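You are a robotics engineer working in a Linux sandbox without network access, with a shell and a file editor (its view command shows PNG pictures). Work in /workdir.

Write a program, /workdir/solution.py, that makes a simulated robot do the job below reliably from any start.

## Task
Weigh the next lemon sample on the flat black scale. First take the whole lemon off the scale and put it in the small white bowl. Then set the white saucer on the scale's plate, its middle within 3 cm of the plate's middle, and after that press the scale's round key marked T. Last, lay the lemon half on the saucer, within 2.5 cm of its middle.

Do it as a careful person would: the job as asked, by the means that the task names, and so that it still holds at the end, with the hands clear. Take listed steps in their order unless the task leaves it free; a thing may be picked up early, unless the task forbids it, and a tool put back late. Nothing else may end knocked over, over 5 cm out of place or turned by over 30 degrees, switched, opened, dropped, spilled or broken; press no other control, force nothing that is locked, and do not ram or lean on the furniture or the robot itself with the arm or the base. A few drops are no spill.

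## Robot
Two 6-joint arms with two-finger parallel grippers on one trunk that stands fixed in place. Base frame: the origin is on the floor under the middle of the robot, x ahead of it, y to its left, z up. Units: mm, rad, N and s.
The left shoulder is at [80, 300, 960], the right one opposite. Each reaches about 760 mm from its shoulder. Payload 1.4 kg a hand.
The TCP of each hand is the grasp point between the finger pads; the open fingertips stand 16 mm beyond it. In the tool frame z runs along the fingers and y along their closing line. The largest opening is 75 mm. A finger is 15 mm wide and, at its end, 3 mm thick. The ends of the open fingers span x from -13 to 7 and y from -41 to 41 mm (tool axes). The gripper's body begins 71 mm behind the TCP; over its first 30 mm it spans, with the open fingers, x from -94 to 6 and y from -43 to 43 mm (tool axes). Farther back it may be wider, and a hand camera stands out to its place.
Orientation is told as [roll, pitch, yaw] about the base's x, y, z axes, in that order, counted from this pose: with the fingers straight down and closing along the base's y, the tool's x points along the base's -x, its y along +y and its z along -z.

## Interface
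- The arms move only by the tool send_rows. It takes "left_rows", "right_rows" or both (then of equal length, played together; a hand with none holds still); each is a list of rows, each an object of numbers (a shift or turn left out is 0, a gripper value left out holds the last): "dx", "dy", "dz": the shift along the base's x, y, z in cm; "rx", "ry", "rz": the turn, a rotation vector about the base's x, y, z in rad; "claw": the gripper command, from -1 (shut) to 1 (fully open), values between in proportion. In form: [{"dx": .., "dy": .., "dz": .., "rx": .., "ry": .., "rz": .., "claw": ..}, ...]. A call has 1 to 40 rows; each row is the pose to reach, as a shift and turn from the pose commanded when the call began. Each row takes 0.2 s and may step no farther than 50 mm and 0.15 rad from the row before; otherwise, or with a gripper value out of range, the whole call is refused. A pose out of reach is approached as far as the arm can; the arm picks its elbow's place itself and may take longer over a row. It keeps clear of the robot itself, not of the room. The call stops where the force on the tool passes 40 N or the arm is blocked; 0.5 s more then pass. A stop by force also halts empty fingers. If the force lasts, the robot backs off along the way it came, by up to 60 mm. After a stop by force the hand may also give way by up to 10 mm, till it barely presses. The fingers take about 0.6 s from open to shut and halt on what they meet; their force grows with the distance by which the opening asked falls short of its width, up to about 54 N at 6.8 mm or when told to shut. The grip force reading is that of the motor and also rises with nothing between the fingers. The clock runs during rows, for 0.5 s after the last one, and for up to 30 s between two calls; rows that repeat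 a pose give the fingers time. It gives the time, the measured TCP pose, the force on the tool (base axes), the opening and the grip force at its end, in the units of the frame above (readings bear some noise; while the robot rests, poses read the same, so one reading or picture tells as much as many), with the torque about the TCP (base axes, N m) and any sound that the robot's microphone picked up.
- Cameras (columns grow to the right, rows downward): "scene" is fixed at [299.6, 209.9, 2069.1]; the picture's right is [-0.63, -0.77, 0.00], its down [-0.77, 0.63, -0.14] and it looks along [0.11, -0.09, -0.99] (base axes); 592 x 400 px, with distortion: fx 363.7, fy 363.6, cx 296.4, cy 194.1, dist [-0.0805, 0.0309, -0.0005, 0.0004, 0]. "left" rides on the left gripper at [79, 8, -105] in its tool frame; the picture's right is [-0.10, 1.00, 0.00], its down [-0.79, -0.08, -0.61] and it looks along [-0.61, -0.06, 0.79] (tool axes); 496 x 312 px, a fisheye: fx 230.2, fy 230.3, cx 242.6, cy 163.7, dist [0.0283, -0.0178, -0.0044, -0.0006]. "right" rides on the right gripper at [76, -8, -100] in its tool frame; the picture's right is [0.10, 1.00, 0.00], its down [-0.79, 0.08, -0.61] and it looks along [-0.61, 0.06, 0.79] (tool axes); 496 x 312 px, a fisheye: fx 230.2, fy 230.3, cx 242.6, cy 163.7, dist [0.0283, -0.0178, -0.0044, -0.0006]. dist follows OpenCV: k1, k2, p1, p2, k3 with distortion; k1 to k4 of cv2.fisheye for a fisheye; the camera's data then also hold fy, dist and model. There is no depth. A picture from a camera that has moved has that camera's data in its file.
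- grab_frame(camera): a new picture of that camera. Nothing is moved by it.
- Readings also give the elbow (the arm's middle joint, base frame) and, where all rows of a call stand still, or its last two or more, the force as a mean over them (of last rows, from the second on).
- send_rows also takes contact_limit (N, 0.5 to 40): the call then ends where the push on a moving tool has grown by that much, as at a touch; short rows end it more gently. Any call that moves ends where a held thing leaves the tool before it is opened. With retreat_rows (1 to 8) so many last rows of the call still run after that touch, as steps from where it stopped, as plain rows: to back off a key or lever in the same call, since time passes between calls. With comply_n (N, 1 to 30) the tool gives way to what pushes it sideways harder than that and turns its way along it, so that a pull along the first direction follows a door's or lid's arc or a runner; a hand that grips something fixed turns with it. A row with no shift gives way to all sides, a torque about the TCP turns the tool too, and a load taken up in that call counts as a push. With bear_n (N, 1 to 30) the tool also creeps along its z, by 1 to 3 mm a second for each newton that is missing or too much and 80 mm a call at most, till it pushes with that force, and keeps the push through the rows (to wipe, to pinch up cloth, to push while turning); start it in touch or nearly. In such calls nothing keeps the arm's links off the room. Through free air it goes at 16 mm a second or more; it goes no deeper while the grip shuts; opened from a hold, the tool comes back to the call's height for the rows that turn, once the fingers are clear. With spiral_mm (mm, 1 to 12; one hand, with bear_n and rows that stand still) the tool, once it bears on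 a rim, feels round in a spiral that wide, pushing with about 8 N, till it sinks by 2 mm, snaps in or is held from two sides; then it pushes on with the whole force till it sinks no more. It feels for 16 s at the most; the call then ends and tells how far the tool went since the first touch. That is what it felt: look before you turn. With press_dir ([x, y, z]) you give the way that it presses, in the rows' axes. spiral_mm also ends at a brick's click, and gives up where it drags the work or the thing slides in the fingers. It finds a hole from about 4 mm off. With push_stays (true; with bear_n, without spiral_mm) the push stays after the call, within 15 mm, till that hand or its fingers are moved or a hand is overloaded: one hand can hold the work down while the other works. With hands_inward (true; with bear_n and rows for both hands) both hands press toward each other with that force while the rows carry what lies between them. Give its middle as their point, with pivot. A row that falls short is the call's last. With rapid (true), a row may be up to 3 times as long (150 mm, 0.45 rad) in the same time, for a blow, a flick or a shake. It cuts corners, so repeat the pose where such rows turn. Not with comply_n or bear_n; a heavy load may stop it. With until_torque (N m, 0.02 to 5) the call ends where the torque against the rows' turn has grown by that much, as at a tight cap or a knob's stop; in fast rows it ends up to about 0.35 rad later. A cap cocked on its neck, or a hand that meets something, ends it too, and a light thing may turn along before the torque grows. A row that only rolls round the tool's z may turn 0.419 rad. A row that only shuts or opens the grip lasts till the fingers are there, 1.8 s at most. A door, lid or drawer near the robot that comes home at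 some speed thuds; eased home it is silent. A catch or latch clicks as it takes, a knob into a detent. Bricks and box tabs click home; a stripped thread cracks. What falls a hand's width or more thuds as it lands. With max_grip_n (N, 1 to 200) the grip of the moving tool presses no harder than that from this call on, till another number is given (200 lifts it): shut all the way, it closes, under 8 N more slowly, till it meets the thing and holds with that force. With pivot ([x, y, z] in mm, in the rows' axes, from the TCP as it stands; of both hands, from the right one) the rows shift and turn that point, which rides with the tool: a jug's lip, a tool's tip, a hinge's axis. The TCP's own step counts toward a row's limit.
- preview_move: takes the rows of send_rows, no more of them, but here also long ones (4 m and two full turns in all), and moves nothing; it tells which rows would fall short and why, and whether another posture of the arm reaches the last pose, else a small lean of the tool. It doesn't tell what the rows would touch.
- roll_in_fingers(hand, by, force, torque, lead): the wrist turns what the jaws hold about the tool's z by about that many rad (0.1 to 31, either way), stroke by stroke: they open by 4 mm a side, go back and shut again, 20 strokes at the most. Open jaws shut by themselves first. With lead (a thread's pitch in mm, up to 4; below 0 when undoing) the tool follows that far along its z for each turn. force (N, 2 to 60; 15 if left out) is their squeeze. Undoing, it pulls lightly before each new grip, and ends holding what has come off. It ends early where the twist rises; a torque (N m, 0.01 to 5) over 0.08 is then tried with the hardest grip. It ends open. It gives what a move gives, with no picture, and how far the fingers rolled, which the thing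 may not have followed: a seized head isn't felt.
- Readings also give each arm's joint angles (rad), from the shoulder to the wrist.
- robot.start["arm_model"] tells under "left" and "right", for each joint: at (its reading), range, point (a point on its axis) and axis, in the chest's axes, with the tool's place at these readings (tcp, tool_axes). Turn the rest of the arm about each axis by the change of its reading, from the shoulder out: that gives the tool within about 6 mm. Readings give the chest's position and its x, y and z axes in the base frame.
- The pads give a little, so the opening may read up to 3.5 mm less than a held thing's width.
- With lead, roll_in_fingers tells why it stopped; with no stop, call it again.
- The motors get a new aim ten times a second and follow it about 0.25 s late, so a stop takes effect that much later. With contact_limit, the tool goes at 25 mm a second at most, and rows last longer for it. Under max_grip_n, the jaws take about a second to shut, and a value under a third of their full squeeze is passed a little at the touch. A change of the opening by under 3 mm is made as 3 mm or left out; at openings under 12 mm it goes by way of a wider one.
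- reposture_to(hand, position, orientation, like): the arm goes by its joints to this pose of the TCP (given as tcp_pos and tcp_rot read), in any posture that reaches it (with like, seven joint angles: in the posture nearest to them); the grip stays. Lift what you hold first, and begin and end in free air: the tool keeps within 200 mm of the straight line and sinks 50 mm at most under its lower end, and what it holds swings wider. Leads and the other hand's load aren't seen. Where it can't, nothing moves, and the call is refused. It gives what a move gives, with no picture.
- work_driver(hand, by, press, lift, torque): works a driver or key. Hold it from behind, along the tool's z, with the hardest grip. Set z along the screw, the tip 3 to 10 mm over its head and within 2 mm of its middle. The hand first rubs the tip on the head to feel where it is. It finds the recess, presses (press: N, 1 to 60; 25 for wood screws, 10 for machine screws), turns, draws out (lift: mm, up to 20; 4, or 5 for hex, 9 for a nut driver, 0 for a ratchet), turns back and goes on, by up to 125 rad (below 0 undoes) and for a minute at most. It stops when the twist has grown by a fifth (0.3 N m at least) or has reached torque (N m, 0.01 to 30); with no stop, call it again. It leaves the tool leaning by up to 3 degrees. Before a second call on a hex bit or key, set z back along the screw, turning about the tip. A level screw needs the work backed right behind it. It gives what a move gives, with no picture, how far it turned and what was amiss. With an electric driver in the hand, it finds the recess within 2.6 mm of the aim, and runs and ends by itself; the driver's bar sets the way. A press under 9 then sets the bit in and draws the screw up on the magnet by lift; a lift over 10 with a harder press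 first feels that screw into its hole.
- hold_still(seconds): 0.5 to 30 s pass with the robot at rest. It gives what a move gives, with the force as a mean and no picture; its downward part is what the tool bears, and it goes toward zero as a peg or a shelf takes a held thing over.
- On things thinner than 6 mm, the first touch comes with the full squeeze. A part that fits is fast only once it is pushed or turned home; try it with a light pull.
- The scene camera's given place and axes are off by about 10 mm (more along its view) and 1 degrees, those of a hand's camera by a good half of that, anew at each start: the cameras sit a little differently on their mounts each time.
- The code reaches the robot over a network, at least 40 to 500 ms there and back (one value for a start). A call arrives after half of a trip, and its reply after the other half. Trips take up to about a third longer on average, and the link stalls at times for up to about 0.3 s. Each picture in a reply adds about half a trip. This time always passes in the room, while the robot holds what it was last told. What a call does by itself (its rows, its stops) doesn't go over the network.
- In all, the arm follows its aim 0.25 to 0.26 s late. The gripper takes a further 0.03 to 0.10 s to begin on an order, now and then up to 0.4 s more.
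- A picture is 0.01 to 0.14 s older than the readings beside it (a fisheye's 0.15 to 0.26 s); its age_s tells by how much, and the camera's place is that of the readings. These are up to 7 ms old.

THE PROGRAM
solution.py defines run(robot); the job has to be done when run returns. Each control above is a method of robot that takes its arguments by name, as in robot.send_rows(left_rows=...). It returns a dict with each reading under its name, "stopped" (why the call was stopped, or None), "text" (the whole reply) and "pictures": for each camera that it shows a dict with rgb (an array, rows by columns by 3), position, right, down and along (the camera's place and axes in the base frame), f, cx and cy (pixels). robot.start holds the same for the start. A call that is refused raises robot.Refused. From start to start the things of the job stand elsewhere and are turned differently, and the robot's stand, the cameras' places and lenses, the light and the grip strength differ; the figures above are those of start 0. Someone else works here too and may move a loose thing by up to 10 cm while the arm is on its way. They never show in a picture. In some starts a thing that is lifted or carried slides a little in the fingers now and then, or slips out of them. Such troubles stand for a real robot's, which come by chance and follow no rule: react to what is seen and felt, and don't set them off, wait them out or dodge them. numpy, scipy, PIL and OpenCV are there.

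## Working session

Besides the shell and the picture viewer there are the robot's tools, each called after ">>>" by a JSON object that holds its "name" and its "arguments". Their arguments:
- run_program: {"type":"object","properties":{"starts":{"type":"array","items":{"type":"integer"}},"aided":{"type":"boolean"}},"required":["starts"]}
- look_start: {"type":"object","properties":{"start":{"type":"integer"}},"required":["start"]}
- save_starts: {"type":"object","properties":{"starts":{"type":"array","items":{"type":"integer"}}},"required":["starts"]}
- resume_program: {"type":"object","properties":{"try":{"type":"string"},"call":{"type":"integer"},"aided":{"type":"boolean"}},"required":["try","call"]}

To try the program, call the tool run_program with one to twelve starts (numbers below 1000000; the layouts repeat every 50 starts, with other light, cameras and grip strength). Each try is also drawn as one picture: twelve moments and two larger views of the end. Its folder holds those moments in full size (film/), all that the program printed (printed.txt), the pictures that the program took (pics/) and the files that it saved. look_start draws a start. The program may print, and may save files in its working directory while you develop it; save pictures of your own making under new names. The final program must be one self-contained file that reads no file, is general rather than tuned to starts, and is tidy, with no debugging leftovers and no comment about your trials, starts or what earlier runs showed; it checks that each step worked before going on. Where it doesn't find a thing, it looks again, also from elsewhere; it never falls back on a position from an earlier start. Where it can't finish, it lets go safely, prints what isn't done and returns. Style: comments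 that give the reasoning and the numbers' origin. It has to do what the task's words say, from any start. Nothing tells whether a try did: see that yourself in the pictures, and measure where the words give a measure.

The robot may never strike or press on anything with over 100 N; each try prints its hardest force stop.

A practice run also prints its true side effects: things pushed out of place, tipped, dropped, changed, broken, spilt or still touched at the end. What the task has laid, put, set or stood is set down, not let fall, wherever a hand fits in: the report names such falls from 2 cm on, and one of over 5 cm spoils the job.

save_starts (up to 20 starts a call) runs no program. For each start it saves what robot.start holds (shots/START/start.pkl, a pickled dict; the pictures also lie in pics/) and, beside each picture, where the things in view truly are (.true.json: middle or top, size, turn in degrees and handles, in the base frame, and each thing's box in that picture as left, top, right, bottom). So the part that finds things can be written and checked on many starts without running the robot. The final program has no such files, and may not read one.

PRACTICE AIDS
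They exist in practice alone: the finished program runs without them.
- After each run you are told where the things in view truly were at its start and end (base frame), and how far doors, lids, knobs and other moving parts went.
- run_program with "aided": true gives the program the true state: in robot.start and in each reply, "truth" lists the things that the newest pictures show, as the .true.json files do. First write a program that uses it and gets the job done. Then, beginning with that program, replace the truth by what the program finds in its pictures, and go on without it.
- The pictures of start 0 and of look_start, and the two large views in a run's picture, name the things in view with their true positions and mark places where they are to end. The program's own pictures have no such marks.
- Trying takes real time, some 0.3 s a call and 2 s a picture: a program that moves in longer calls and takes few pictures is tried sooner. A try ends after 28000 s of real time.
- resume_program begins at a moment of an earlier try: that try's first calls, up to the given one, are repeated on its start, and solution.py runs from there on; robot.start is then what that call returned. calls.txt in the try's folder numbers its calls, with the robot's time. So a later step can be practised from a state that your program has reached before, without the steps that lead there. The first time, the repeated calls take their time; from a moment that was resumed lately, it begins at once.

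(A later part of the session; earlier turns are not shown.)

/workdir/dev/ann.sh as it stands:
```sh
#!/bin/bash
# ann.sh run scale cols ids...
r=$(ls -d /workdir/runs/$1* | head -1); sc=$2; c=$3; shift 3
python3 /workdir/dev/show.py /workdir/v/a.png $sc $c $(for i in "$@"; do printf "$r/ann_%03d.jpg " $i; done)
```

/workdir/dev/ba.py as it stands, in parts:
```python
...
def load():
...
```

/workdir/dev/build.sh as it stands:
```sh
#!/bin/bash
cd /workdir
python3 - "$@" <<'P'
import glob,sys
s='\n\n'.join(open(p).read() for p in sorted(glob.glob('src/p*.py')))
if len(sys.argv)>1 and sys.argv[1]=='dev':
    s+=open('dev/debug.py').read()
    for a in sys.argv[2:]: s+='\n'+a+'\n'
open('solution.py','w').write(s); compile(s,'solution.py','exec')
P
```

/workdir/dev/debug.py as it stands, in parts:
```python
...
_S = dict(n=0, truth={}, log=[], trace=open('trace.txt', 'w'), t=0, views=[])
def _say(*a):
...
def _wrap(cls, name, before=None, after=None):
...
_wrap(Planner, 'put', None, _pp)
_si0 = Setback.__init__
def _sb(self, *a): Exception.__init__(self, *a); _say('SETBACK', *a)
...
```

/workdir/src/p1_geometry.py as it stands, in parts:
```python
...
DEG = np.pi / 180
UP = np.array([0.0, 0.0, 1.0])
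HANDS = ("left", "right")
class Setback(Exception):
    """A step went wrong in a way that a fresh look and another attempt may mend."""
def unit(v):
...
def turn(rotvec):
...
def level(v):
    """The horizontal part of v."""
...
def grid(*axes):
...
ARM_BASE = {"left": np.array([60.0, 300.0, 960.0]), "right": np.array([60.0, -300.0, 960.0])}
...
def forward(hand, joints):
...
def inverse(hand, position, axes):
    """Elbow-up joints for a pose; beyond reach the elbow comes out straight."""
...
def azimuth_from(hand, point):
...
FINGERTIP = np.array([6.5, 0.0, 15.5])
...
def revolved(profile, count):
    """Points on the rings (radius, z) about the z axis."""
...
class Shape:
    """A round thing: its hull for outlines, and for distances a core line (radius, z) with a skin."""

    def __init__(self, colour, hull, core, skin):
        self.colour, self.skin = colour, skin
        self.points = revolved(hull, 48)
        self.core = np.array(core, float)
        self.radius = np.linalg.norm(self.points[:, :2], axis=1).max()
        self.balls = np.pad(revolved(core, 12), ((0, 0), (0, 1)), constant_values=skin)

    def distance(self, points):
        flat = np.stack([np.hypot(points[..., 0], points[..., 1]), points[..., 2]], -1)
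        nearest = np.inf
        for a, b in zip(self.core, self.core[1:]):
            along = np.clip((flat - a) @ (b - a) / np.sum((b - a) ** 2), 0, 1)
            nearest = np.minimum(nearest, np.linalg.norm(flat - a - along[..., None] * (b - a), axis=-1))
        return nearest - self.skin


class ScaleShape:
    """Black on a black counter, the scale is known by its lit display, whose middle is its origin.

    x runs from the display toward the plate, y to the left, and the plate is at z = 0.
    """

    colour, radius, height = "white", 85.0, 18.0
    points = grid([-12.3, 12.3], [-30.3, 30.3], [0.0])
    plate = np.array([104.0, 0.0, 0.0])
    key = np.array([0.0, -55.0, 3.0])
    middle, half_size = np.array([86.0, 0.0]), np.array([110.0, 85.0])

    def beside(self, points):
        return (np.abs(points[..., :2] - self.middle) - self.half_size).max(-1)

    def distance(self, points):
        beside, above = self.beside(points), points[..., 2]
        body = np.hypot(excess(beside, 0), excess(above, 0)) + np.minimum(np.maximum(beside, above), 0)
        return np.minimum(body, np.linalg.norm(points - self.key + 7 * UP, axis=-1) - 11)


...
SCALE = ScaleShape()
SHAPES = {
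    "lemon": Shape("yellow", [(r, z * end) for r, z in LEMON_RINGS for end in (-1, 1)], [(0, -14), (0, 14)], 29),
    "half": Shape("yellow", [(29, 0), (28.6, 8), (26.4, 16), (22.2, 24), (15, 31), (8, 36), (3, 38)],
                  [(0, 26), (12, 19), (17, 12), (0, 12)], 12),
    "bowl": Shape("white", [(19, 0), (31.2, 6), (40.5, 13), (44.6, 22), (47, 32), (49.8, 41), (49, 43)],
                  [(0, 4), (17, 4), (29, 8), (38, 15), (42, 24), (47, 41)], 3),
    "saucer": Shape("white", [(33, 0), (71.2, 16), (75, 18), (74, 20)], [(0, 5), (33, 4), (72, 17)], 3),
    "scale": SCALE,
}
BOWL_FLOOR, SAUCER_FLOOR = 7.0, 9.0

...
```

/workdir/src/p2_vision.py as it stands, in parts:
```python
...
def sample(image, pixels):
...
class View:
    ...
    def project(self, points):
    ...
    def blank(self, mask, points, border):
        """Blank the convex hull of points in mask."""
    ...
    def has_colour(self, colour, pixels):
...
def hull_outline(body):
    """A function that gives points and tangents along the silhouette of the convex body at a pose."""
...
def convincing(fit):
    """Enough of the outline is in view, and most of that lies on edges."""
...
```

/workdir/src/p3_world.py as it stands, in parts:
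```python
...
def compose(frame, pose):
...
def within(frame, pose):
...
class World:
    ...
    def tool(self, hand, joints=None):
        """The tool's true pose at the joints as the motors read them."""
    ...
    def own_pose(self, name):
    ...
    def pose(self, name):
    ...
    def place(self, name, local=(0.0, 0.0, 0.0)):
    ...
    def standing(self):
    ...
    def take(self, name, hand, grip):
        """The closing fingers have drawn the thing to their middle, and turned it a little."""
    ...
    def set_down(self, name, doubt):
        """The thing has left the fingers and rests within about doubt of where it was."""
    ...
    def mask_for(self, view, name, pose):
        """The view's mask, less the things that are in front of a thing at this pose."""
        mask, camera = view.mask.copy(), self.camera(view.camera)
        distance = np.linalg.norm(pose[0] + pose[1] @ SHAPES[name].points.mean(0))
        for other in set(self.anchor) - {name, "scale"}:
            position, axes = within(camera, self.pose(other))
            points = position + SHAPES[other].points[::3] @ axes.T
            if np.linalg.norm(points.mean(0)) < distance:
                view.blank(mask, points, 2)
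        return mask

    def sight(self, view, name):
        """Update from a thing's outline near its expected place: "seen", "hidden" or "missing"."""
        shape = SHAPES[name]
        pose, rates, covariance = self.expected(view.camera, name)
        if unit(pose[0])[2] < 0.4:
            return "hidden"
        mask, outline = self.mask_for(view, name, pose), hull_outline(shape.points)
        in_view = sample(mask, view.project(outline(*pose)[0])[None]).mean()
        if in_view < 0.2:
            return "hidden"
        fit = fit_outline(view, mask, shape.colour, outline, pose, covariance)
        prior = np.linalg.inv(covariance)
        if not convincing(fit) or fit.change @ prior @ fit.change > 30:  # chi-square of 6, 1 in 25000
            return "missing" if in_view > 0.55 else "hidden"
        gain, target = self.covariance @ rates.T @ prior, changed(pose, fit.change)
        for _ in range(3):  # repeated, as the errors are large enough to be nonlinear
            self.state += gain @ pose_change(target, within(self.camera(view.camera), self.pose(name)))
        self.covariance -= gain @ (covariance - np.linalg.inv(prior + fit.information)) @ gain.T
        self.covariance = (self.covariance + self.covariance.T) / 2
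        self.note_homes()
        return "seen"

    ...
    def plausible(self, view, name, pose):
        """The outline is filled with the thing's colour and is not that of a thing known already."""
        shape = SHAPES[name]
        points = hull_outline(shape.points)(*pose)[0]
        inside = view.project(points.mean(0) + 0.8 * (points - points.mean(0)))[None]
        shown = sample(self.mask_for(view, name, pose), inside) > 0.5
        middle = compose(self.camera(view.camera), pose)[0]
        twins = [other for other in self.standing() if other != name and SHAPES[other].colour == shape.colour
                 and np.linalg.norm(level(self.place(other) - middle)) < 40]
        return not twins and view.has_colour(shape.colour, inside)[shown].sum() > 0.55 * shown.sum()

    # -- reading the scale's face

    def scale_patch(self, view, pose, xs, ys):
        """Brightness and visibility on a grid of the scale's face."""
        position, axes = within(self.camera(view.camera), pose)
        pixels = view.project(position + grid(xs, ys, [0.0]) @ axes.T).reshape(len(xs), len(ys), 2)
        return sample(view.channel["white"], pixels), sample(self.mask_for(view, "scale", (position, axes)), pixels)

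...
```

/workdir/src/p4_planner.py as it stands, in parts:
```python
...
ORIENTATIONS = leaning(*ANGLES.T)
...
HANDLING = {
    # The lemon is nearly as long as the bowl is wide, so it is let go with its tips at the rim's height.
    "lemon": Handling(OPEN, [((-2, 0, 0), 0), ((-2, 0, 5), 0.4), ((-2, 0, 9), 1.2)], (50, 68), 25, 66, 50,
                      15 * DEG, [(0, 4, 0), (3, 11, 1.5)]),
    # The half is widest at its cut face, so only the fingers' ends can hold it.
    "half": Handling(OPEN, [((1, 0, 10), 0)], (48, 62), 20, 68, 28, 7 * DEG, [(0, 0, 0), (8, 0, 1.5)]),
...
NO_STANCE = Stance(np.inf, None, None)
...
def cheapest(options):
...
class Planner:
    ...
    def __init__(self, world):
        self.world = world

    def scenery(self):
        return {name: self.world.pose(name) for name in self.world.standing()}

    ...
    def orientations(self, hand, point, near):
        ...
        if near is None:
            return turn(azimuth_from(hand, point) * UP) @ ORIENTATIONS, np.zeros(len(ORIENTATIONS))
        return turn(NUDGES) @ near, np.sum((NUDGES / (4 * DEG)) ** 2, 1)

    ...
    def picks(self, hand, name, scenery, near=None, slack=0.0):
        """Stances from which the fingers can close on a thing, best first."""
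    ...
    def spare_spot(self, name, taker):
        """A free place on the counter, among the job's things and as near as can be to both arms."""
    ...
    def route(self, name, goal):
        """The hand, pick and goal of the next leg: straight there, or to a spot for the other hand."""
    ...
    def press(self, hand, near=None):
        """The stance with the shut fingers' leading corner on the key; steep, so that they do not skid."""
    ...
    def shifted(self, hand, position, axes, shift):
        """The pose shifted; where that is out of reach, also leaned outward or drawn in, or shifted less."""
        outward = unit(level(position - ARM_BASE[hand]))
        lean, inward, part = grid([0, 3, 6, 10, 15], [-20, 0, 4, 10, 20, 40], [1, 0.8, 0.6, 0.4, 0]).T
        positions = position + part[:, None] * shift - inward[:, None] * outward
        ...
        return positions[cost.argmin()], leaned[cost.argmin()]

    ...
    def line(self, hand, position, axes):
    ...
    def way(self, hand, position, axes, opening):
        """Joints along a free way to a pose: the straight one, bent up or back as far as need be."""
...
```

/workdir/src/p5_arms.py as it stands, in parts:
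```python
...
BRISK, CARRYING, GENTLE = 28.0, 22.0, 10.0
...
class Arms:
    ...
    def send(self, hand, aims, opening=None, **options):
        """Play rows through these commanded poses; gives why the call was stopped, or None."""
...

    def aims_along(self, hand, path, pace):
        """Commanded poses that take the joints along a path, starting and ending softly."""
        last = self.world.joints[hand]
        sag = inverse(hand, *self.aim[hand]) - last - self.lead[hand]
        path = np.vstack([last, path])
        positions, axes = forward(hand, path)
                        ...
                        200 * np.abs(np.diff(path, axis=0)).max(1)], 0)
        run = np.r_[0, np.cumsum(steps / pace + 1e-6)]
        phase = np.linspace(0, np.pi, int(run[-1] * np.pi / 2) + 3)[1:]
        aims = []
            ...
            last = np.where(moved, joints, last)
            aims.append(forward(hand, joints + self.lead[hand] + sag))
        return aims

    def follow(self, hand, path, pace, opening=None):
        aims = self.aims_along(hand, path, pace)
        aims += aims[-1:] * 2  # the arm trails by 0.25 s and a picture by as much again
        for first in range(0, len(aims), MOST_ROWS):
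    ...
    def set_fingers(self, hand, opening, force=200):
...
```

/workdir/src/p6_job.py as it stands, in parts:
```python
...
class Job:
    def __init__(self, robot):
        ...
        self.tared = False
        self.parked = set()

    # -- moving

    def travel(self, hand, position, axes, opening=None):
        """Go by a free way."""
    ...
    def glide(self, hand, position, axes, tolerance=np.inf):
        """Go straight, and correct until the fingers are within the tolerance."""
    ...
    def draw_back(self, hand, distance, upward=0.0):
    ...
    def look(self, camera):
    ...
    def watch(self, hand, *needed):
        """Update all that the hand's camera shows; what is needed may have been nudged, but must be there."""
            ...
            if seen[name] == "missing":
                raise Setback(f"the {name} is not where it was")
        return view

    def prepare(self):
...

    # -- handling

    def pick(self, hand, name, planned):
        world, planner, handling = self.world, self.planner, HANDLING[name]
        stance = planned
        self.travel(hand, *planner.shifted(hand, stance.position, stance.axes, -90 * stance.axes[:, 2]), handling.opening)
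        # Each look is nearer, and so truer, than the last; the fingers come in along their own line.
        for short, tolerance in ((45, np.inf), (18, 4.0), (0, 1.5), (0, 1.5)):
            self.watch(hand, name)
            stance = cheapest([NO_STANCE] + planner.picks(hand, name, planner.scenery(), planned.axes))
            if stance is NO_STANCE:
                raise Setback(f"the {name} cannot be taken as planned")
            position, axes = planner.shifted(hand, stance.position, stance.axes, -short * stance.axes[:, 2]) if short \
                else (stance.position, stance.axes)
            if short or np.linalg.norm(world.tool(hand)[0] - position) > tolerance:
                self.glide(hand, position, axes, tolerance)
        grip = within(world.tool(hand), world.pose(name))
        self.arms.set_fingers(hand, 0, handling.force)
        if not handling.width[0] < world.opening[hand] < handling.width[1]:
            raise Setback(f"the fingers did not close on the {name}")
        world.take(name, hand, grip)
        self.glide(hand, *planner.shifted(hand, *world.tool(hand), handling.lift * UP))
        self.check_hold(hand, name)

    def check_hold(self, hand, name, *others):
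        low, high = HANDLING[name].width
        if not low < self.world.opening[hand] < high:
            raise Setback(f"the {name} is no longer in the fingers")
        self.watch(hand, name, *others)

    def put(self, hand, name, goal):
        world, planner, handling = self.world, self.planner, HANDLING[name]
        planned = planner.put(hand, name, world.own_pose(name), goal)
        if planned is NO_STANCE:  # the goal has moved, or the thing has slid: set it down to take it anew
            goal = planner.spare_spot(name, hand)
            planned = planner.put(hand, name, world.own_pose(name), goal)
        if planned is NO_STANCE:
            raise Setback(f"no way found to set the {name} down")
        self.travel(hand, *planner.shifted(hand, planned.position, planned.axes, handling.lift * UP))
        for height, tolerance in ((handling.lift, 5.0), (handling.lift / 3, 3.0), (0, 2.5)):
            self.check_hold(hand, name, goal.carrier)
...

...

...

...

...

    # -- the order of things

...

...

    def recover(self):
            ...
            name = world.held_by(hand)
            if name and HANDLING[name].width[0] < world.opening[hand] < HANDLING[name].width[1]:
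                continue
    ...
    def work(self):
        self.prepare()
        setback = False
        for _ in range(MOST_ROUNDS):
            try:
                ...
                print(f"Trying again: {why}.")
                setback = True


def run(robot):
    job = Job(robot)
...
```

```bash
cd /workdir; python3 - <<'E'
def sub(p,a,b,n=1):
    s=open(p).read(); assert s.count(a)>=1,(p,a); open(p,'w').write(s.replace(a,b))
p='src/p1_geometry.py'
sub(p,'''    """A round thing: its hull for outlines, and for distances a core line (radius, z) with a skin."""

    def __init__(self, colour, hull, core, skin):
        self.colour, self.skin = colour, skin
        self.points = revolved(hull, 48)
''','''    """A round thing: its hull, the lit part of that for outlines, and for distances a core line with a skin."""

    def __init__(self, colour, hull, core, skin, lit_from=-np.inf):
        self.colour, self.skin = colour, skin
        self.points = revolved(hull, 48)
        self.lit = self.points[self.points[:, 2] >= lit_from]
''')
sub(p,"    points = grid([-12.3, 12.3], [-30.3, 30.3], [0.0])","    points = lit = grid([-12.3, 12.3], [-30.3, 30.3], [0.0])")
sub(p,'''    "saucer": Shape("white", [(33, 0), (71.2, 16), (75, 18), (74, 20)], [(0, 5), (33, 4), (72, 17)], 3),''',
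'''    # The saucer's underside is as dark as the counter, so its outline is that of its rim.
    "saucer": Shape("white", [(33, 0), (71.2, 16), (75, 18), (74, 20)], [(0, 4), (33, 4), (72, 17)], 3, lit_from=17),''')
sub(p,"BOWL_FLOOR, SAUCER_FLOOR = 7.0, 9.0","BOWL_FLOOR, SAUCER_FLOOR = 5.0, 6.5")
p='src/p3_world.py'
sub(p,"hull_outline(shape.points)","hull_outline(shape.lit)")
sub(p,'''            points = position + SHAPES[other].points[::3] @ axes.T
            if np.linalg.norm(points.mean(0)) < distance:
                view.blank(mask, points, 2)
        return mask
''','''            points = position + SHAPES[other].points[::3] @ axes.T
            if (name, other) == ("lemon", "bowl") and np.linalg.norm(pose[0] - points.mean(0)) < 30:
                wall, mouth = np.ones_like(mask), np.ones_like(mask)  # it lies inside, behind the near wall
                view.blank(wall, points, 2)
                view.blank(mouth, position + revolved([(45, 43)], 24) @ axes.T, 1)
                mask *= np.maximum(wall, 1 - mouth)
            elif np.linalg.norm(points.mean(0)) < distance or (name, other) == ("bowl", "lemon"):
                view.blank(mask, points, 2)
        return mask
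''')
sub(p,'''            return "missing" if in_view > 0.55 else "hidden"
''','''            # With its colour all there and half its edges, it is only in a poor light.
            dim = fit.support > 0.4 and not convincing(fit) and self.filled(view, mask, name, pose) > 0.8
            return "missing" if in_view > 0.55 and not dim else "hidden"
''')
sub(p,'''        shape = SHAPES[name]
        points = hull_outline(shape.lit)(*pose)[0]
        inside = view.project(points.mean(0) + 0.8 * (points - points.mean(0)))[None]
        shown = sample(self.mask_for(view, name, pose), inside) > 0.5
        middle = compose(self.camera(view.camera), pose)[0]
        twins = [other for other in self.standing() if other != name and SHAPES[other].colour == shape.colour
                 and np.linalg.norm(level(self.place(other) - middle)) < 40]
        return not twins and view.has_colour(shape.colour, inside)[shown].sum() > 0.55 * shown.sum()
''','''        middle = compose(self.camera(view.camera), pose)[0]
        twins = [other for other in self.standing() if other != name and SHAPES[other].colour == SHAPES[name].colour
                 and np.linalg.norm(level(self.place(other) - middle)) < 40]
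        return not twins and self.filled(view, self.mask_for(view, name, pose), name, pose) > 0.55

    def filled(self, view, mask, name, pose):
        """The share of a band inside the outline that has the thing's colour."""
        points = hull_outline(SHAPES[name].lit)(*pose)[0]
        band = view.project(points.mean(0) + 0.8 * (points - points.mean(0)))[None]
        shown = sample(mask, band) > 0.5
        return view.has_colour(SHAPES[name].colour, band)[shown].sum() / max(shown.sum(), 1)
''')
s=open(p).read()
s+='''
    def text_width(self, view):
        """How wide the writing on the display is, or None if the display is not in plain view."""
        across = np.arange(-26, 26.1, 1)
        brightness, shown = self.scale_patch(view, self.pose("scale"), np.arange(-8, 8.1, 1), across)
        ink = (brightness < 0.6 * np.percentile(brightness, 80)).sum(0) >= 2
        return np.ptp(across[ink]) if shown.min() > 0.5 and ink.any() else None
'''
open(p,'w').write(s)

p='src/p4_planner.py'
sub(p,'''        self.world = world

    def scenery''','''        self.world = world
        self.shunned = []  # tool axes with which something went wrong

    def scenery''')
sub(p,'''            return turn(azimuth_from(hand, point) * UP) @ ORIENTATIONS, np.zeros(len(ORIENTATIONS))
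''','''            axes, cost = turn(azimuth_from(hand, point) * UP) @ ORIENTATIONS, np.zeros(len(ORIENTATIONS))
            for shunned in self.shunned:  # 3 less the trace is about the square of the angle between
                cost += np.exp(-(3 - np.sum(axes * shunned, (1, 2))) / (20 * DEG) ** 2)
            return axes, cost
''')
sub(p,"[(0, 4, 0), (3, 11, 1.5)]","[(0, 5, 0), (3, 12, 1.5)]")

p='src/p5_arms.py'
sub(p,'''    def aims_along(self, hand, path, pace):
        """Commanded poses that take the joints along a path, starting and ending softly."""
        last = self.world.joints[hand]
        sag = inverse(hand, *self.aim[hand]) - last - self.lead[hand]
''','''    def aims_along(self, hand, path, pace, bearing):
        """Commanded poses that take the joints along a path, starting and ending softly.

        What the arm trails by now, beyond friction, is sag under a load or give under a push.
        While bearing, that is allowed for all the way; otherwise it is let off on the way.
        """
        last = self.world.joints[hand]
        sag = inverse(hand, *self.aim[hand]) - last - self.lead[hand]
''')
sub(p,'''            aims.append(forward(hand, joints + self.lead[hand] + sag))
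        return aims

    def follow(self, hand, path, pace, opening=None):
        aims = self.aims_along(hand, path, pace)
''','''            aims.append(forward(hand, joints + self.lead[hand] + sag * (1 if bearing else 1 - at / run[-1])))
        return aims

    def follow(self, hand, path, pace, opening=None, bearing=True):
        aims = self.aims_along(hand, path, pace, bearing)
''')
sub(p,'''        run = np.r_[0, np.cumsum(steps / pace + 1e-6)]
''','''        run = np.r_[0, np.cumsum(steps / pace + 0.1 / len(steps))]
''')
sub(p,"int(run[-1] * np.pi / 2) + 3)[1:]","int(run[-1] * np.pi / 2) + (3 if bearing else 6))[1:]")

p='src/p6_job.py'
s=open(p).read()
a=s.index("    # -- handling"); b=s.index("    # -- the order of things")
s=s[:a]+'''    # -- handling

    def pick(self, hand, name, planned):
        world, planner, handling = self.world, self.planner, HANDLING[name]
        self.attempt, inward = planned.axes, planned.axes[:, 2]
        self.travel(hand, *planner.shifted(hand, planned.position, planned.axes, -90 * inward), handling.opening)
        # Each look is nearer, and so truer, than the last; the fingers come in along their own line.
        sightings = 0
        for short, tolerance in ((45, np.inf), (18, 4.0), (0, 2.0), (0, 2.0)):
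            sightings += self.watch(hand, name)[name] == "seen"
            stance = cheapest([NO_STANCE] + planner.picks(hand, name, planner.scenery(), planned.axes))
            if stance is NO_STANCE or not (short or sightings):
                raise Setback(f"the {name} cannot be taken as planned")
            position, axes = planner.shifted(hand, stance.position, stance.axes, -short * inward)
            if short or np.linalg.norm(world.tool(hand)[0] - position) > tolerance:
                self.glide(hand, position, axes, tolerance)
        grip = within(world.tool(hand), world.pose(name))
        self.arms.set_fingers(hand, 0, handling.force)
        world.take(name, hand, grip)
        self.check_width(hand, name)
        self.glide(hand, *planner.shifted(hand, *world.tool(hand), handling.lift * UP), 6.0)
        self.check_width(hand, name)
        self.watch(hand, name)

    def holds(self, hand, name):
        low, high = HANDLING[name].width
        return low < self.world.opening[hand] < high

    def check_width(self, hand, name):
        if not self.holds(hand, name):
            raise Setback(f"the {name} is not in the fingers")

    def put(self, hand, name, goal):
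        world, planner, handling = self.world, self.planner, HANDLING[name]
        planned = planner.put(hand, name, world.own_pose(name), goal)
        if planned is NO_STANCE:  # the goal has moved, or the thing has slid: set it down to take it anew
            goal = planner.spare_spot(name, hand)
            planned = planner.put(hand, name, world.own_pose(name), goal)
        if planned is NO_STANCE:
            raise Setback(f"no way found to set the {name} down")
        self.attempt = planned.axes
        self.travel(hand, *planner.shifted(hand, planned.position, planned.axes, handling.lift * UP))
        for height in (handling.lift, 10, 0):
            self.check_width(hand, name)
            self.watch(hand, name, goal.carrier)
            stance = planner.put(hand, name, world.own_pose(name), goal, planned.axes)
            if stance is NO_STANCE:
                raise Setback(f"the {name} cannot be set down as planned")
            position, axes = planner.shifted(hand, stance.position, stance.axes, height * UP)
            if height:
                self.glide(hand, position, axes, 2 + height / 5)
        self.let_go(hand, name, position, axes)

    def let_go(self, hand, name, position, axes):
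        # Aimed as if empty, the soft wrist sags until the thing stands, and does not spring up afterwards.
        self.arms.follow(hand, self.planner.line(hand, position, axes), GENTLE, bearing=False)
        self.arms.set_fingers(hand, HANDLING[name].release)
        self.world.set_down(name, 5.0)
        # The finger under the saucer's rim has to leave along the wall, or it would lift the rim.
        self.draw_back(hand, 60, 0.0 if name == "saucer" else 0.8)

    def move(self, name, goal):
        hand = self.world.holder.get(name)
        if hand is None:
            hand, stance, goal = self.planner.route(name, goal)
            self.pick(hand, name, stance)
        self.put(hand, name, goal)

    def tare(self):
        planner = self.planner
        hand = min(HANDS, key=lambda hand: planner.press(hand).cost)
        planned = planner.press(hand)
        if planned is NO_STANCE:
            raise Setback("no way found to the key")
        self.attempt = planned.axes
        self.travel(hand, *planner.shifted(hand, planned.position, planned.axes, 45 * UP), 0.0)
        # A key takes 2 to 25 N and the arm gives about 1 mm for each, so it is aimed that far beyond.
        for depth in (14, 26, 42):
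            for height, tolerance in ((25, 4.0), (8, 2.0)):
                self.watch(hand, "scale")
                stance = planner.press(hand, planned.axes)
                if stance is NO_STANCE:
                    raise Setback("the key cannot be pressed as planned")
                self.glide(hand, stance.position + height * UP, stance.axes, tolerance)
            down = self.arms.aims_along(hand, planner.line(hand, stance.position - depth * UP, stance.axes), 6.0, True)
            self.arms.send(hand, down + down[-1:] * 2, contact_limit=35)
            above = planner.shifted(hand, stance.position, stance.axes, 35 * UP)
            self.arms.follow(hand, planner.line(hand, *above), GENTLE, bearing=False)
            if self.shows_zero(hand):
                self.tared = True
                return
        raise Setback("the display does not show zero")

    def shows_zero(self, hand):
        """On the display "0 g" is 22 mm wide, and each further digit adds 10."""
        self.arms.send(hand, [self.arms.aim[hand]] * 4)  # time for the reading to settle
        for camera in (hand, "scene"):
            view = self.look(camera)
            width = self.world.text_width(view) if self.world.sight(view, "scale") == "seen" else None
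            if width is not None:
                return width < 28
        raise Setback("the display cannot be read")

'''+s[b:]
s=s.replace('''                raise Setback(f"the {name} is not where it was")
        return view
''','''                raise Setback(f"the {name} is not where it was")
        return seen
''')
s=s.replace('''        self.parked = set()

''','''        self.parked = set()
        self.attempt = None  # the tool's axes in the step under way

''',1)
s=s.replace('''            if name and HANDLING[name].width[0] < world.opening[hand] < HANDLING[name].width[1]:''','''            if name and self.holds(hand, name):''')
s=s.replace('''                setback = True
''','''                setback = True
                if self.attempt is not None:
                    self.planner.shunned.append(self.attempt)
''').replace('''                setback = False
                for hand''','''                setback, self.attempt = False, None
                for hand''')
open(p,'w').write(s)
p='src/p4_planner.py'
sub(p,'''        outward = unit(level(position - ARM_BASE[hand]))
        lean,''','''        if not np.any(shift):
            return position, axes
        outward = unit(level(position - ARM_BASE[hand]))
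        lean,''')
sub('dev/debug.py',"_si0 = Setback","_wrap(World, 'text_width', None, lambda W, r, v: _say('  text width', r))\n_wrap(Arms, 'send', None, lambda A, r, h, aims, o=None, **k: 'contact_limit' in k and _say('  pressed F', _S['F'][h], 'tip-key', A.world.tool(h)[0] + A.world.tool(h)[1] @ FINGERTIP - A.world.place('scale', SCALE.key)))\n_si0 = Setback")
E
dev/build.sh dev MOST_ROUNDS=10
```

```text
(no output)
```

>>> {"name": "run_program", "arguments": {"starts": [0,3,8], "aided": true}}

```text
start 0: the program ran to its end; ended at 535 s after 250 calls; force stops 0; side effects: none; picture: runs/008_start0/film.png
truly, at the start (base frame, mm): lemon middle [546.0, 104.0, 966.0]; sugar bowl middle [593.0, -199.0, 941.0], turned 142.0 degrees; saucer middle [428.0, 473.0, 930.0], turned 94.0 degrees; kitchen scale pan top [548.0, 113.0, 938.0], turned -90.0 degrees; kitchen scale tare button middle [444.0, 58.0, 939.0], slid to -0.0 (shut 0.0, open 2.0); lemon half middle [505.0, -68.0, 939.0], turned -23.0 degrees; kitchen scale middle [530.0, 113.0, 929.0], turned -90.0 degrees; blender start key middle [566.0, 480.0, 982.0], slid to -0.0 (shut 0.0, open 4.0); blender jar middle [663.0, 480.0, 1165.0], turned -90.0 degrees
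truly, at the end (base frame, mm): lemon middle [588.0, -200.0, 953.0]; sugar bowl middle [593.0, -199.0, 941.0], turned 142.0 degrees; saucer middle [552.0, 113.0, 948.0], turned 67.0 degrees; kitchen scale pan top [548.0, 113.0, 938.0], turned -90.0 degrees; kitchen scale tare button middle [444.0, 58.0, 939.0], slid to -0.0 (shut 0.0, open 2.0); lemon half middle [505.0, -68.0, 939.0], turned -23.0 degrees; kitchen scale middle [530.0, 113.0, 929.0], turned -90.0 degrees; blender start key middle [566.0, 480.0, 982.0], slid to -0.0 (shut 0.0, open 4.0); recipe block middle [850.0, -70.0, 1015.0], turned -90.0 degrees; cocoa tin lid middle [780.0, -207.0, 1020.0], turned -90.0 degrees; cocoa tin middle [780.0, -207.0, 962.0], turned -90.0 degrees
truly, parts that move: kitchen scale tare button slides from 0 (shut) to 2 (open) mm: -0 at the start, -0 to 2 on the way, -0 at the end; blender start key slides from 0 (shut) to 4 (open) mm: -0 at the start, -0 to -0 on the way, -0 at the end; blender sound hood turns from 0 (shut) to 95 (open) degrees: -0 at the start, -0 to -0 on the way, -0 at the end
Trying again: the display does not show zero.
Trying again: the display does not show zero.
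Trying again: the display cannot be read.
Trying again: the display does not show zero.
Trying again: the display does not show zero.
Trying again: the display cannot be read.
Trying again: the display cannot be read.
Trying again: the display cannot be read.
Not done: ['tare', 'half']

start 3: the program ran to its end; ended at 614 s after 319 calls; force stops 0; side effects: none; picture: runs/008_start3/film.png
truly, at the start (base frame, mm): lemon middle [646.0, 14.0, 966.0]; sugar bowl middle [674.0, -332.0, 941.0], turned -39.0 degrees; saucer middle [553.0, 300.0, 930.0], turned 71.0 degrees; kitchen scale pan top [648.0, 23.0, 938.0], turned -90.0 degrees; kitchen scale tare button middle [544.0, -32.0, 939.0], slid to -0.0 (shut 0.0, open 2.0); lemon half middle [590.0, -170.0, 939.0], turned 44.0 degrees; blender start key middle [666.0, 380.0, 982.0], slid to -0.0 (shut 0.0, open 4.0); soy drink carton middle [572.0, 249.0, 602.0], turned -90.0 degrees; oat drink carton middle [570.0, 361.0, 602.0], turned -91.0 degrees; cold brew bottle middle [572.0, -324.0, 573.0], turned -89.0 degrees; milk fridge door middle [460.0, 248.0, 490.0], turned to 0.0 degrees (shut 0.0, open 100.0); kitchen scale middle [630.0, 23.0, 929.0], turned -90.0 degrees; cold brew bottle middle [572.0, -231.0, 573.0], turned -93.0 degrees; bottle fridge door middle [460.0, -372.0, 490.0], turned to 0.0 degrees (shut 0.0, open 100.0); whole milk carton middle [572.0, 137.0, 602.0], turned -89.0 degrees; whole milk carton middle [573.0, 473.0, 602.0], turned -90.0 degrees
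truly, at the end (base frame, mm): lemon middle [669.0, -330.0, 953.0]; sugar bowl middle [673.0, -332.0, 941.0], turned -39.0 degrees; saucer middle [651.0, 23.0, 948.0], turned 39.0 degrees; kitchen scale pan top [648.0, 23.0, 938.0], turned -90.0 degrees; kitchen scale tare button middle [544.0, -32.0, 939.0], slid to -0.0 (shut 0.0, open 2.0); lemon half middle [590.0, -170.0, 939.0], turned 44.0 degrees; kitchen scale middle [630.0, 23.0, 929.0], turned -90.0 degrees; blender start key middle [666.0, 380.0, 982.0], slid to -0.0 (shut 0.0, open 4.0); cocoa tin lid middle [880.0, -297.0, 1020.0], turned -90.0 degrees; cocoa tin middle [880.0, -297.0, 962.0], turned -90.0 degrees; recipe block middle [950.0, -170.0, 1015.0], turned -90.0 degrees
truly, parts that move: kitchen scale tare button slides from 0 (shut) to 2 (open) mm: -0 at the start, -0 to 2 on the way, -0 at the end; blender start key slides from 0 (shut) to 4 (open) mm: -0 at the start, -0 to -0 on the way, -0 at the end; milk fridge door turns from 0 (shut) to 100 (open) degrees: 0 at the start, 0 to 0 on the way, 0 at the end; bottle fridge door turns from 0 (shut) to 100 (open) degrees: 0 at the start, 0 to 0 on the way, 0 at the end; kettle lid turns from 0 (shut) to 82 (open) degrees: -0 at the start, -0 to -0 on the way, -0 at the end; blender sound hood turns from 0 (shut) to 95 (open) degrees: -0 at the start, -0 to -0 on the way, -0 at the end
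Trying again: the display does not show zero.
Trying again: the display does not show zero.
Trying again: the display does not show zero.
Trying again: the display does not show zero.
Trying again: the display cannot be read.
Trying again: the display does not show zero.
Trying again: the display does not show zero.
Not done: ['half']

start 8: the program ran to its end; ended at 230 s after 109 calls; force stops 0; side effects: none; picture: runs/008_start8/film.png
truly, at the start (base frame, mm): lemon middle [596.0, -9.0, 966.0]; sugar bowl middle [655.0, -291.0, 941.0], turned -118.0 degrees; saucer middle [541.0, 224.0, 930.0], turned -27.0 degrees; kitchen scale pan top [598.0, 0.0, 938.0], turned -90.0 degrees; kitchen scale tare button middle [494.0, -55.0, 939.0], slid to -0.0 (shut 0.0, open 2.0); lemon half middle [538.0, -235.0, 939.0], turned 66.0 degrees; blender start key middle [616.0, 480.0, 982.0], slid to -0.0 (shut 0.0, open 4.0); soy drink carton middle [522.0, 349.0, 602.0], turned -90.0 degrees; whole milk carton middle [522.0, 237.0, 602.0], turned -89.0 degrees; cold brew bottle middle [523.0, -316.0, 573.0], turned -91.0 degrees; oat drink carton middle [520.0, 461.0, 602.0], turned -91.0 degrees; cold brew bottle middle [522.0, -224.0, 573.0], turned -89.0 degrees; oat drink carton middle [520.0, 126.0, 602.0], turned -91.0 degrees; cold brew bottle middle [523.0, -410.0, 573.0], turned -89.0 degrees; kitchen scale middle [580.0, 0.0, 929.0], turned -90.0 degrees; bottle fridge door middle [410.0, -272.0, 490.0], turned to 0.0 degrees (shut 0.0, open 100.0)
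truly, at the end (base frame, mm): lemon middle [649.0, -295.0, 953.0]; sugar bowl middle [654.0, -294.0, 941.0], turned -117.0 degrees; saucer middle [600.0, 0.0, 948.0], turned -47.0 degrees; kitchen scale pan top [598.0, 0.0, 938.0], turned -90.0 degrees; kitchen scale tare button middle [494.0, -55.0, 939.0], slid to -0.0 (shut 0.0, open 2.0); lemon half middle [593.0, -5.0, 963.0], turned 94.0 degrees; blender start key middle [616.0, 480.0, 982.0], slid to -0.0 (shut 0.0, open 4.0); kitchen scale middle [580.0, 0.0, 929.0], turned -90.0 degrees
truly, parts that move: kitchen scale tare button slides from 0 (shut) to 2 (open) mm: -0 at the start, -0 to 2 on the way, -0 at the end; blender start key slides from 0 (shut) to 4 (open) mm: -0 at the start, -0 to -0 on the way, -0 at the end; bottle fridge door turns from 0 (shut) to 100 (open) degrees: 0 at the start, 0 to 0 on the way, 0 at the end; kettle lid turns from 0 (shut) to 82 (open) degrees: -0 at the start, -0 to -0 on the way, -0 at the end
Not done: []
```

```bash
cd /workdir; for s in 0 3 8; do echo == $s; awk '/TARE/{c++} c==1' runs/008_start$s/trace.txt | cut -c1-200 | head -24; done; grep -h "text width" runs/008_start3/trace.txt | tr '\n' ' '
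```

```text
== 0
[141.1] TARE  
[147.2]   travel left [ 447.9   56.  1002.6] err [-1.2 -1.1  4.1]
[147.2]   view 22 left saucer:s(100,100)[0.4 0.6 0.1] bowl:h(30,71) lemon:h half:s(64,97)[1.4 0.6 0.1] scale:s(84,100)[ 0.9 -0.1  0. ]
[149.9]   glide left [447.4  55.9 982.5] err [0.6 0.  0.9] [ 0.   0.2 -0. ] F [-2.2, 1.4, 0.1]
[149.9]   view 23 left saucer:s(100,100)[0.4 0.8 0.1] bowl:h lemon:h half:s(48,93)[ 1.4  0.7 -0. ] scale:s(98,100)[ 0.9 -0.1 -0. ]
[154.5]   glide left [447.3  55.9 965.5] err [-0.2 -0.6 -1.1] [-0.1 -0.1 -0.1] F [1.0, -2.0, -0.3]
[157.3]   !! None ['heard: click']
[157.3]   pressed F [3.9, -4.5, 5.6] tip-key [-0.4 -0.4 -1.7]
[162.2]   text width 29.0
[162.2]   view 24 left scale:s(93,100)[ 1.   0.1 -0. ]
[162.2]   view 25 left saucer:s(100,100)[0.4 0.8 0.2] bowl:h lemon:h half:s(57,97)[ 1.4  0.7 -0. ] scale:s(93,100)[ 0.9 -0.1 -0. ]
[165.2]   glide left [447.3  55.9 982.5] err [-0.4 -0.3  3.8] [-0.5 -0.5  0.2] F [1.4, -1.8, 1.6]
[165.2]   view 26 left saucer:s(100,100)[0.3 0.8 0.2] bowl:h lemon:h half:s(54,93)[ 1.4  0.7 -0. ] scale:s(98,100)[ 1.  -0.2 -0. ]
[172.8]   glide left [447.4  55.8 965.5] err [ 0.7 -2.  -0.3] [-0.2 -0.2 -0.1] F [4.5, -3.2, 2.0]
[176.3]   !! None ['heard: click']
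[176.3]   pressed F [3.5, -2.3, 8.5] tip-key [ 1.7 -0.7 -2.8]
[181.5]   text width 29.0
[181.5]   view 27 left scale:s(93,100)[ 0.7 -0.7 -0. ]
[181.5]   view 28 left saucer:s(100,100)[0.4 0.8 0.3] bowl:h lemon:h half:s(57,97)[ 1.4  0.6 -0. ] scale:s(93,100)[ 0.8 -0.5 -0. ]
[184.4]   glide left [447.3  55.5 982.5] err [-0.3 -0.5  3.3] [-0.5  0.1  0.4] F [-5.3, 4.1, -3.0]
[184.4]   view 29 left saucer:s(100,100)[0.3 0.8 0.3] bowl:h lemon:h half:s(54,93)[ 1.4  0.6 -0. ] scale:s(98,100)[ 1.  -0.4 -0. ]
[192.1]   glide left [447.4  55.6 965.5] err [ 0.1 -1.6  0.2] [-0.3 -0.2  0.2] F [-1.9, 1.7, 0.2]
[196.6]   !! None ['heard: click']
[196.6]   pressed F [-0.1, -1.1, 13.4] tip-key [ 1.5  0.3 -4. ]
== 3
[136.0] TARE  
[142.4]   travel right [ 547.2  -38.3 1002.5] err [ 1.5 -2.7 -1. ]
[142.4]   view 22 right saucer:s(88,100)[ 5.2 -6.2  0. ] bowl:h lemon:h half:s(82,100)[ 3.6 -5.  -1. ] scale:s(100,100)[ 5.3 -4.6  0. ]
[144.6]   glide right [546.7 -38.  982.5] err [0.8 0.5 2.1] [ 0.3 -0.  -0.3] F [-5.0, -2.6, -1.8]
[144.6]   view 23 right saucer:s(73,100)[ 5.2 -6.1  0. ] bowl:h lemon:h half:s(84,100)[ 3.5 -5.1 -1. ] scale:s(100,100)[ 5.2 -4.6 -0. ]
[148.7]   glide right [546.6 -38.1 965.5] err [-0.2 -0.1 -0.6] [-0.1  0.2  0.1] F [0.2, -1.0, -1.5]
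[151.3]   !! None ['heard: click']
[151.3]   pressed F [5.2, 2.3, 5.0] tip-key [-0.   0.3 -1.3]
[155.7]   text width 28.0
[155.7]   view 24 right scale:s(100,100)[ 5.5 -4.7  0. ]
[155.7]   view 25 right saucer:s(80,100)[ 5.2 -6.1  0.1] bowl:h lemon:h half:s(80,100)[ 3.5 -5.1 -1. ] scale:s(100,100)[ 5.3 -4.9 -0. ]
[159.6]   glide right [546.6 -38.3 982.5] err [-1.2  1.5 -2.4] [ 0.1  0.5 -0. ] F [-2.3, -2.1, 0.2]
[159.6]   view 26 right saucer:s(71,100)[ 5.3 -6.   0. ] bowl:h lemon:h half:s(82,100)[ 3.5 -5.2 -1. ] scale:s(100,100)[ 5. -5. -0.]
[166.3]   glide right [546.3 -38.4 965.5] err [-1.3  0.3  5.1] [ 0.  -0.5 -0. ] F [-1.3, -0.9, -0.5]
[170.1]   !! None ['heard: click']
[170.1]   pressed F [2.3, 0.6, 9.5] tip-key [ 1.8 -0.1 -3.5]
[175.5]   text width 28.0
[175.5]   view 27 right scale:s(100,100)[ 5.  -5.2 -0. ]
[175.5]   view 28 right saucer:s(79,100)[ 5.3 -6.   0. ] bowl:h lemon:h half:s(84,100)[ 3.5 -5.2 -1. ] scale:s(100,100)[ 5.1 -5.  -0. ]
[179.6]   glide right [546.4 -38.4 982.5] err [0.8 1.2 3.2] [ 0.2 -0.8  0.3] F [4.3, 2.8, 1.2]
[179.6]   view 29 right saucer:s(75,100)[ 5.3 -6.   0.1] bowl:h lemon:h half:s(79,100)[ 3.5 -5.2 -1. ] scale:s(100,100)[ 5.1 -4.9 -0. ]
[184.6]   glide right [546.5 -38.3 965.5] err [ 1.   0.1 -0.9] [ 0.1 -0.1 -0.2] F [3.6, 2.0, 2.3]
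[188.8]   !! None ['heard: click']
[188.8]   pressed F [-0.7, 1.2, 10.1] tip-key [ 1.2  0.3 -4.3]
== 8
[143.2] TARE  
[149.3]   travel right [ 493.6  -50.1 1002.8] err [ 0.7 -0.5 -4. ]
[149.3]   view 22 right saucer:s(73,100)[-1.3  5.3  0.1] bowl:s(41,91)[-1.5  6.5  0.9] lemon:h half:s(48,100)[-0.6  5.6 -0.2] scale:s(100,100)[-1.4  4.7  0. ]
[151.4]   glide right [493.  -50.  982.8] err [-1.3 -2.4 -0.9] [-0.5  0.1 -0.3] F [-4.8, -3.0, -1.6]
[151.4]   view 23 right saucer:s(59,100)[-1.4  5.3  0. ] bowl:s(41,91)[-1.6  6.5  0.9] lemon:h half:s(50,100)[-0.7  5.6 -0.2] scale:s(100,100)[-1.4  4.6  0. ]
[155.3]   glide right [493.  -50.1 965.8] err [ 1.6  0.5 -1. ] [-0.1 -0.2 -0.1] F [6.0, 2.2, 2.1]
[158.1]   !! None ['heard: click']
[158.1]   pressed F [5.6, 2.9, 5.0] tip-key [-0.6  0.2 -1.4]
[162.6]   text width 28.0
[162.6]   view 24 right scale:s(100,100)[-1.5  4.6  0. ]
[162.6]   view 25 right saucer:s(70,100)[-1.4  5.3  0. ] bowl:s(39,91)[-1.6  6.5  0.9] lemon:h half:s(45,100)[-0.7  5.7 -0.2] scale:s(100,100)[-1.4  4.6  0. ]
[165.0]   glide right [493.  -50.2 982.8] err [ 1.5 -1.6  0. ] [-0.1 -0.3 -0.3] F [-7.1, -3.8, -4.2]
[165.0]   view 26 right saucer:s(62,91)[-1.4  5.2  0.1] bowl:s(39,86)[-1.6  6.4  1. ] lemon:h half:s(45,100)[-0.7  5.6 -0.1] scale:s(100,100)[-0.8  3.9  0. ]
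[169.1]   glide right [493.6 -50.9 965.8] err [ 1.4  0.1 -0.8] [ 0.  -0.4 -0.5] F [2.7, 1.5, -1.2]
[172.3]   !! None ['heard: click']
[172.3]   pressed F [3.4, 3.1, 8.3] tip-key [ 0.2  0.  -2.9]
[177.0]   text width 27.0
[177.0]   view 27 right scale:s(100,100)[-1.  4.  0.]
[182.8]   travel right [ 260. -300. 1040.] err [0.1 0.4 1.8]
[182.8] SURVEY  
[182.8]   view 28 scene saucer:s(100,100)[-1.5  5.1  0.1] bowl:s(96,100)[-1.9  6.4  1. ] lemon:s(100,96)[ 0.4  6.6 -3.4] half:s(100,100)[-0.8  5.6 -0.1] scale:s(100,98)[-1.1  4.6  0. ]
[182.8] PICK RIGHT HALF c0.0 [ 531.3 -229.5  940. ] tilt42 side-6 roll6 bend1.52
[187.3]   travel right [ 471.1 -230.5 1006.8] err [-2.   0.7 -2.9]
[187.3]   view 29 right saucer:s(100,100)[-1.6  5.1  0.1] bowl:s(71,92)[-1.9  6.2  0.8] lemon:h(23,100) half:s(100,100)[-0.1  5.7 -0.3] scale:s(100,100)[-1.2  4.5  0. ]
[155.7]   text width 28.0 [175.5]   text width 28.0 [193.4]   text width 28.0 [224.4]   text width 28.0 [238.5]   text width 28.0 [253.7]   text width 29.0 [284.9]   text width 28.0 [299.2]   text width 28.0 [315.6]   text width 28.0 [350.6]   text width 29.0 [369.7]   text width 29.0 [388.1]   text width 29.0 [421.8]   text width None [451.9]   text width 29.0 [466.0]   text width 28.0 [484.1]   text width 28.0 [517.7]   text width 29.0 [534.2]   text width 29.0 [552.4]   text width 29.0 [584.6]   text width 28.0 [598.4]   text width 28.0 [613.9]   text width 27.0 
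```

```bash
cd /workdir; dev/ann.sh 008_start3 1 3 23 24 5 8 11 20; grep -A40 "PICK RIGHT HALF" runs/008_start8/trace.txt | cut -c1-230; python3 - <<'E'
import pickle
st,L=pickle.load(open('/workdir/runs/008_start8/log.pkl','rb'))
for e in L:
    if e[0]=='rows' and 'heard' in e[2]['text']: print({k:v for k,v in e[2].items() if not k.startswith(('left','right','chest','text'))}); break
E
```

```text
[182.8] PICK RIGHT HALF c0.0 [ 531.3 -229.5  940. ] tilt42 side-6 roll6 bend1.52
[187.3]   travel right [ 471.1 -230.5 1006.8] err [-2.   0.7 -2.9]
[187.3]   view 29 right saucer:s(100,100)[-1.6  5.1  0.1] bowl:s(71,92)[-1.9  6.2  0.8] lemon:h(23,100) half:s(100,100)[-0.1  5.7 -0.3] scale:s(100,100)[-1.2  4.5  0. ]
[190.4]   glide right [ 501.9 -229.9  973.2] err [ 1.  -0.1  2.3] [ 0.2 -0.3  0. ] F [-2.9, 0.4, 0.3]
[190.4]   view 30 right saucer:s(100,98)[-1.6  5.1  0. ] bowl:h(70,62) lemon:h(18,100) half:s(100,100)[ 0.   4.5 -0.2] scale:s(80,100)[-1.1  4.4  0. ]
[193.0]   glide right [ 520.1 -230.8  953.2] err [-1.7  1.3 -1.8] [ 0.1 -0.   0. ] F [-3.7, -0.3, -1.0]
[193.0]   view 31 right saucer:s(100,100)[-1.6  5.1  0. ] bowl:h(38,33) lemon:h half:s(100,100)[-0.   4.1 -0.2] scale:s(46,92)[-1.1  4.4  0. ]
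[195.4]   glide right [ 532.1 -231.   939.9] err [ 0.8 -0.5  0.2] [ 0.1 -0.1 -0.1] F [-4.8, 0.0, 0.2]
[195.4]   view 32 right saucer:s(96,94)[-1.6  5.1  0. ] bowl:h(27,40) lemon:h half:s(100,100)[ 0.3  4.3 -0.2] scale:h
[198.1]   fingers right 0 -> 50.1 force 17.9
[202.0]   glide right [ 535.2 -231.7  969.5] err [-1.3 -0.4 -0.1] [-0.1  0.5 -0.1] F [-0.5, 0.1, -3.3]
[202.0]   view 33 right saucer:s(100,98)[-1.7  5.2  0. ] bowl:s(39,91)[-1.9  6.1  1. ] lemon:h half:s(75,98)[ 4.2  4.6 -0.5] scale:h
[202.0]      in hand half [ 9.6  0.1 21.3] axis [-65.2   1.4 -75.8] tilt 1.4
[202.0] PUT RIGHT HALF 
[202.0]   plan put c0.4 [591.1   1.  968.6] tilt45 side0 roll-0 bend0.62 
[207.7]   travel right [591.1   1.  996.6] err [ 1.9 -0.8  6.3]
[207.7]   view 34 right saucer:s(82,100)[-1.2  5.9  0. ] bowl:h lemon:h half:s(77,91)[ 4.5  9.8 -2.4] scale:s(34,100)[-1.1  4.5  0. ]
[207.7]      in hand half [ 8.4  0.2 22.4] axis [-64.4   1.6 -76.5] tilt 5.9
[207.7]   plan put c0.5 [590.6   0.8 968.5] tilt44 side0 roll-0 bend0.55 
[211.9]   glide right [590.6   0.8 996.5] err [ 0.3 -0.7 -3.5] [ 0.1 -0.   0.1] F [5.0, 3.0, 0.0]
[211.9]   view 35 right saucer:s(82,100)[-0.9  5.   0.1] bowl:h lemon:h half:s(77,95)[ 4.5  8.6 -1.3] scale:s(54,100)[-1.1  4.5  0. ]
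[211.9]      in hand half [ 7.9  0.2 23. ] axis [-63.4   1.7 -77.3] tilt 7.8
[211.9]   plan put c0.6 [590.3  -0.4 969. ] tilt44 side1 roll-0 bend0.56 
[215.7]   glide right [590.3  -0.4 979. ] err [-1.3 -0.1 -3.3] [-0.1  0.3  0.2] F [0.2, -0.3, 1.0]
[215.7]   view 36 right saucer:s(80,100)[-0.9  4.7  0.1] bowl:h lemon:h half:s(77,95)[ 4.4  8.8 -2.5] scale:s(71,100)[-1.1  4.5  0. ]
[215.7]      in hand half [ 7.6  0.2 23.6] axis [-62.7   1.7 -77.9] tilt 5.0
[215.7]   plan put c0.7 [589.7  -1.1 969.5] tilt44 side1 roll-0 bend0.57 
[215.7] LET_GO RIGHT HALF 
[220.1]   fingers right 68 -> 68.3 force 0.0
[223.3]   glide right [ 567.8  -14.9 1019.2] err [ 1.3 -0.1  0.9] [ 0.  0. -0.] F [-0.7, 0.9, -2.1]
[229.7]   travel right [ 260. -300. 1040.] err [-1.1  0.9  0.9]
[229.7] SURVEY  
[229.7]   view 37 scene saucer:s(100,100)[-0.2  5.4  0.1] bowl:s(96,100)[-0.8  6.6  0.8] lemon:s(100,96)[ 1.6  6.9 -4.1] half:s(100,100)[-0.1  6.2 -2.7] scale:s(100,100)[0.1 5.1 0. ]
{'stopped': None, 't': 158.1, 'heard': 'click', 'pictures': {}}
```

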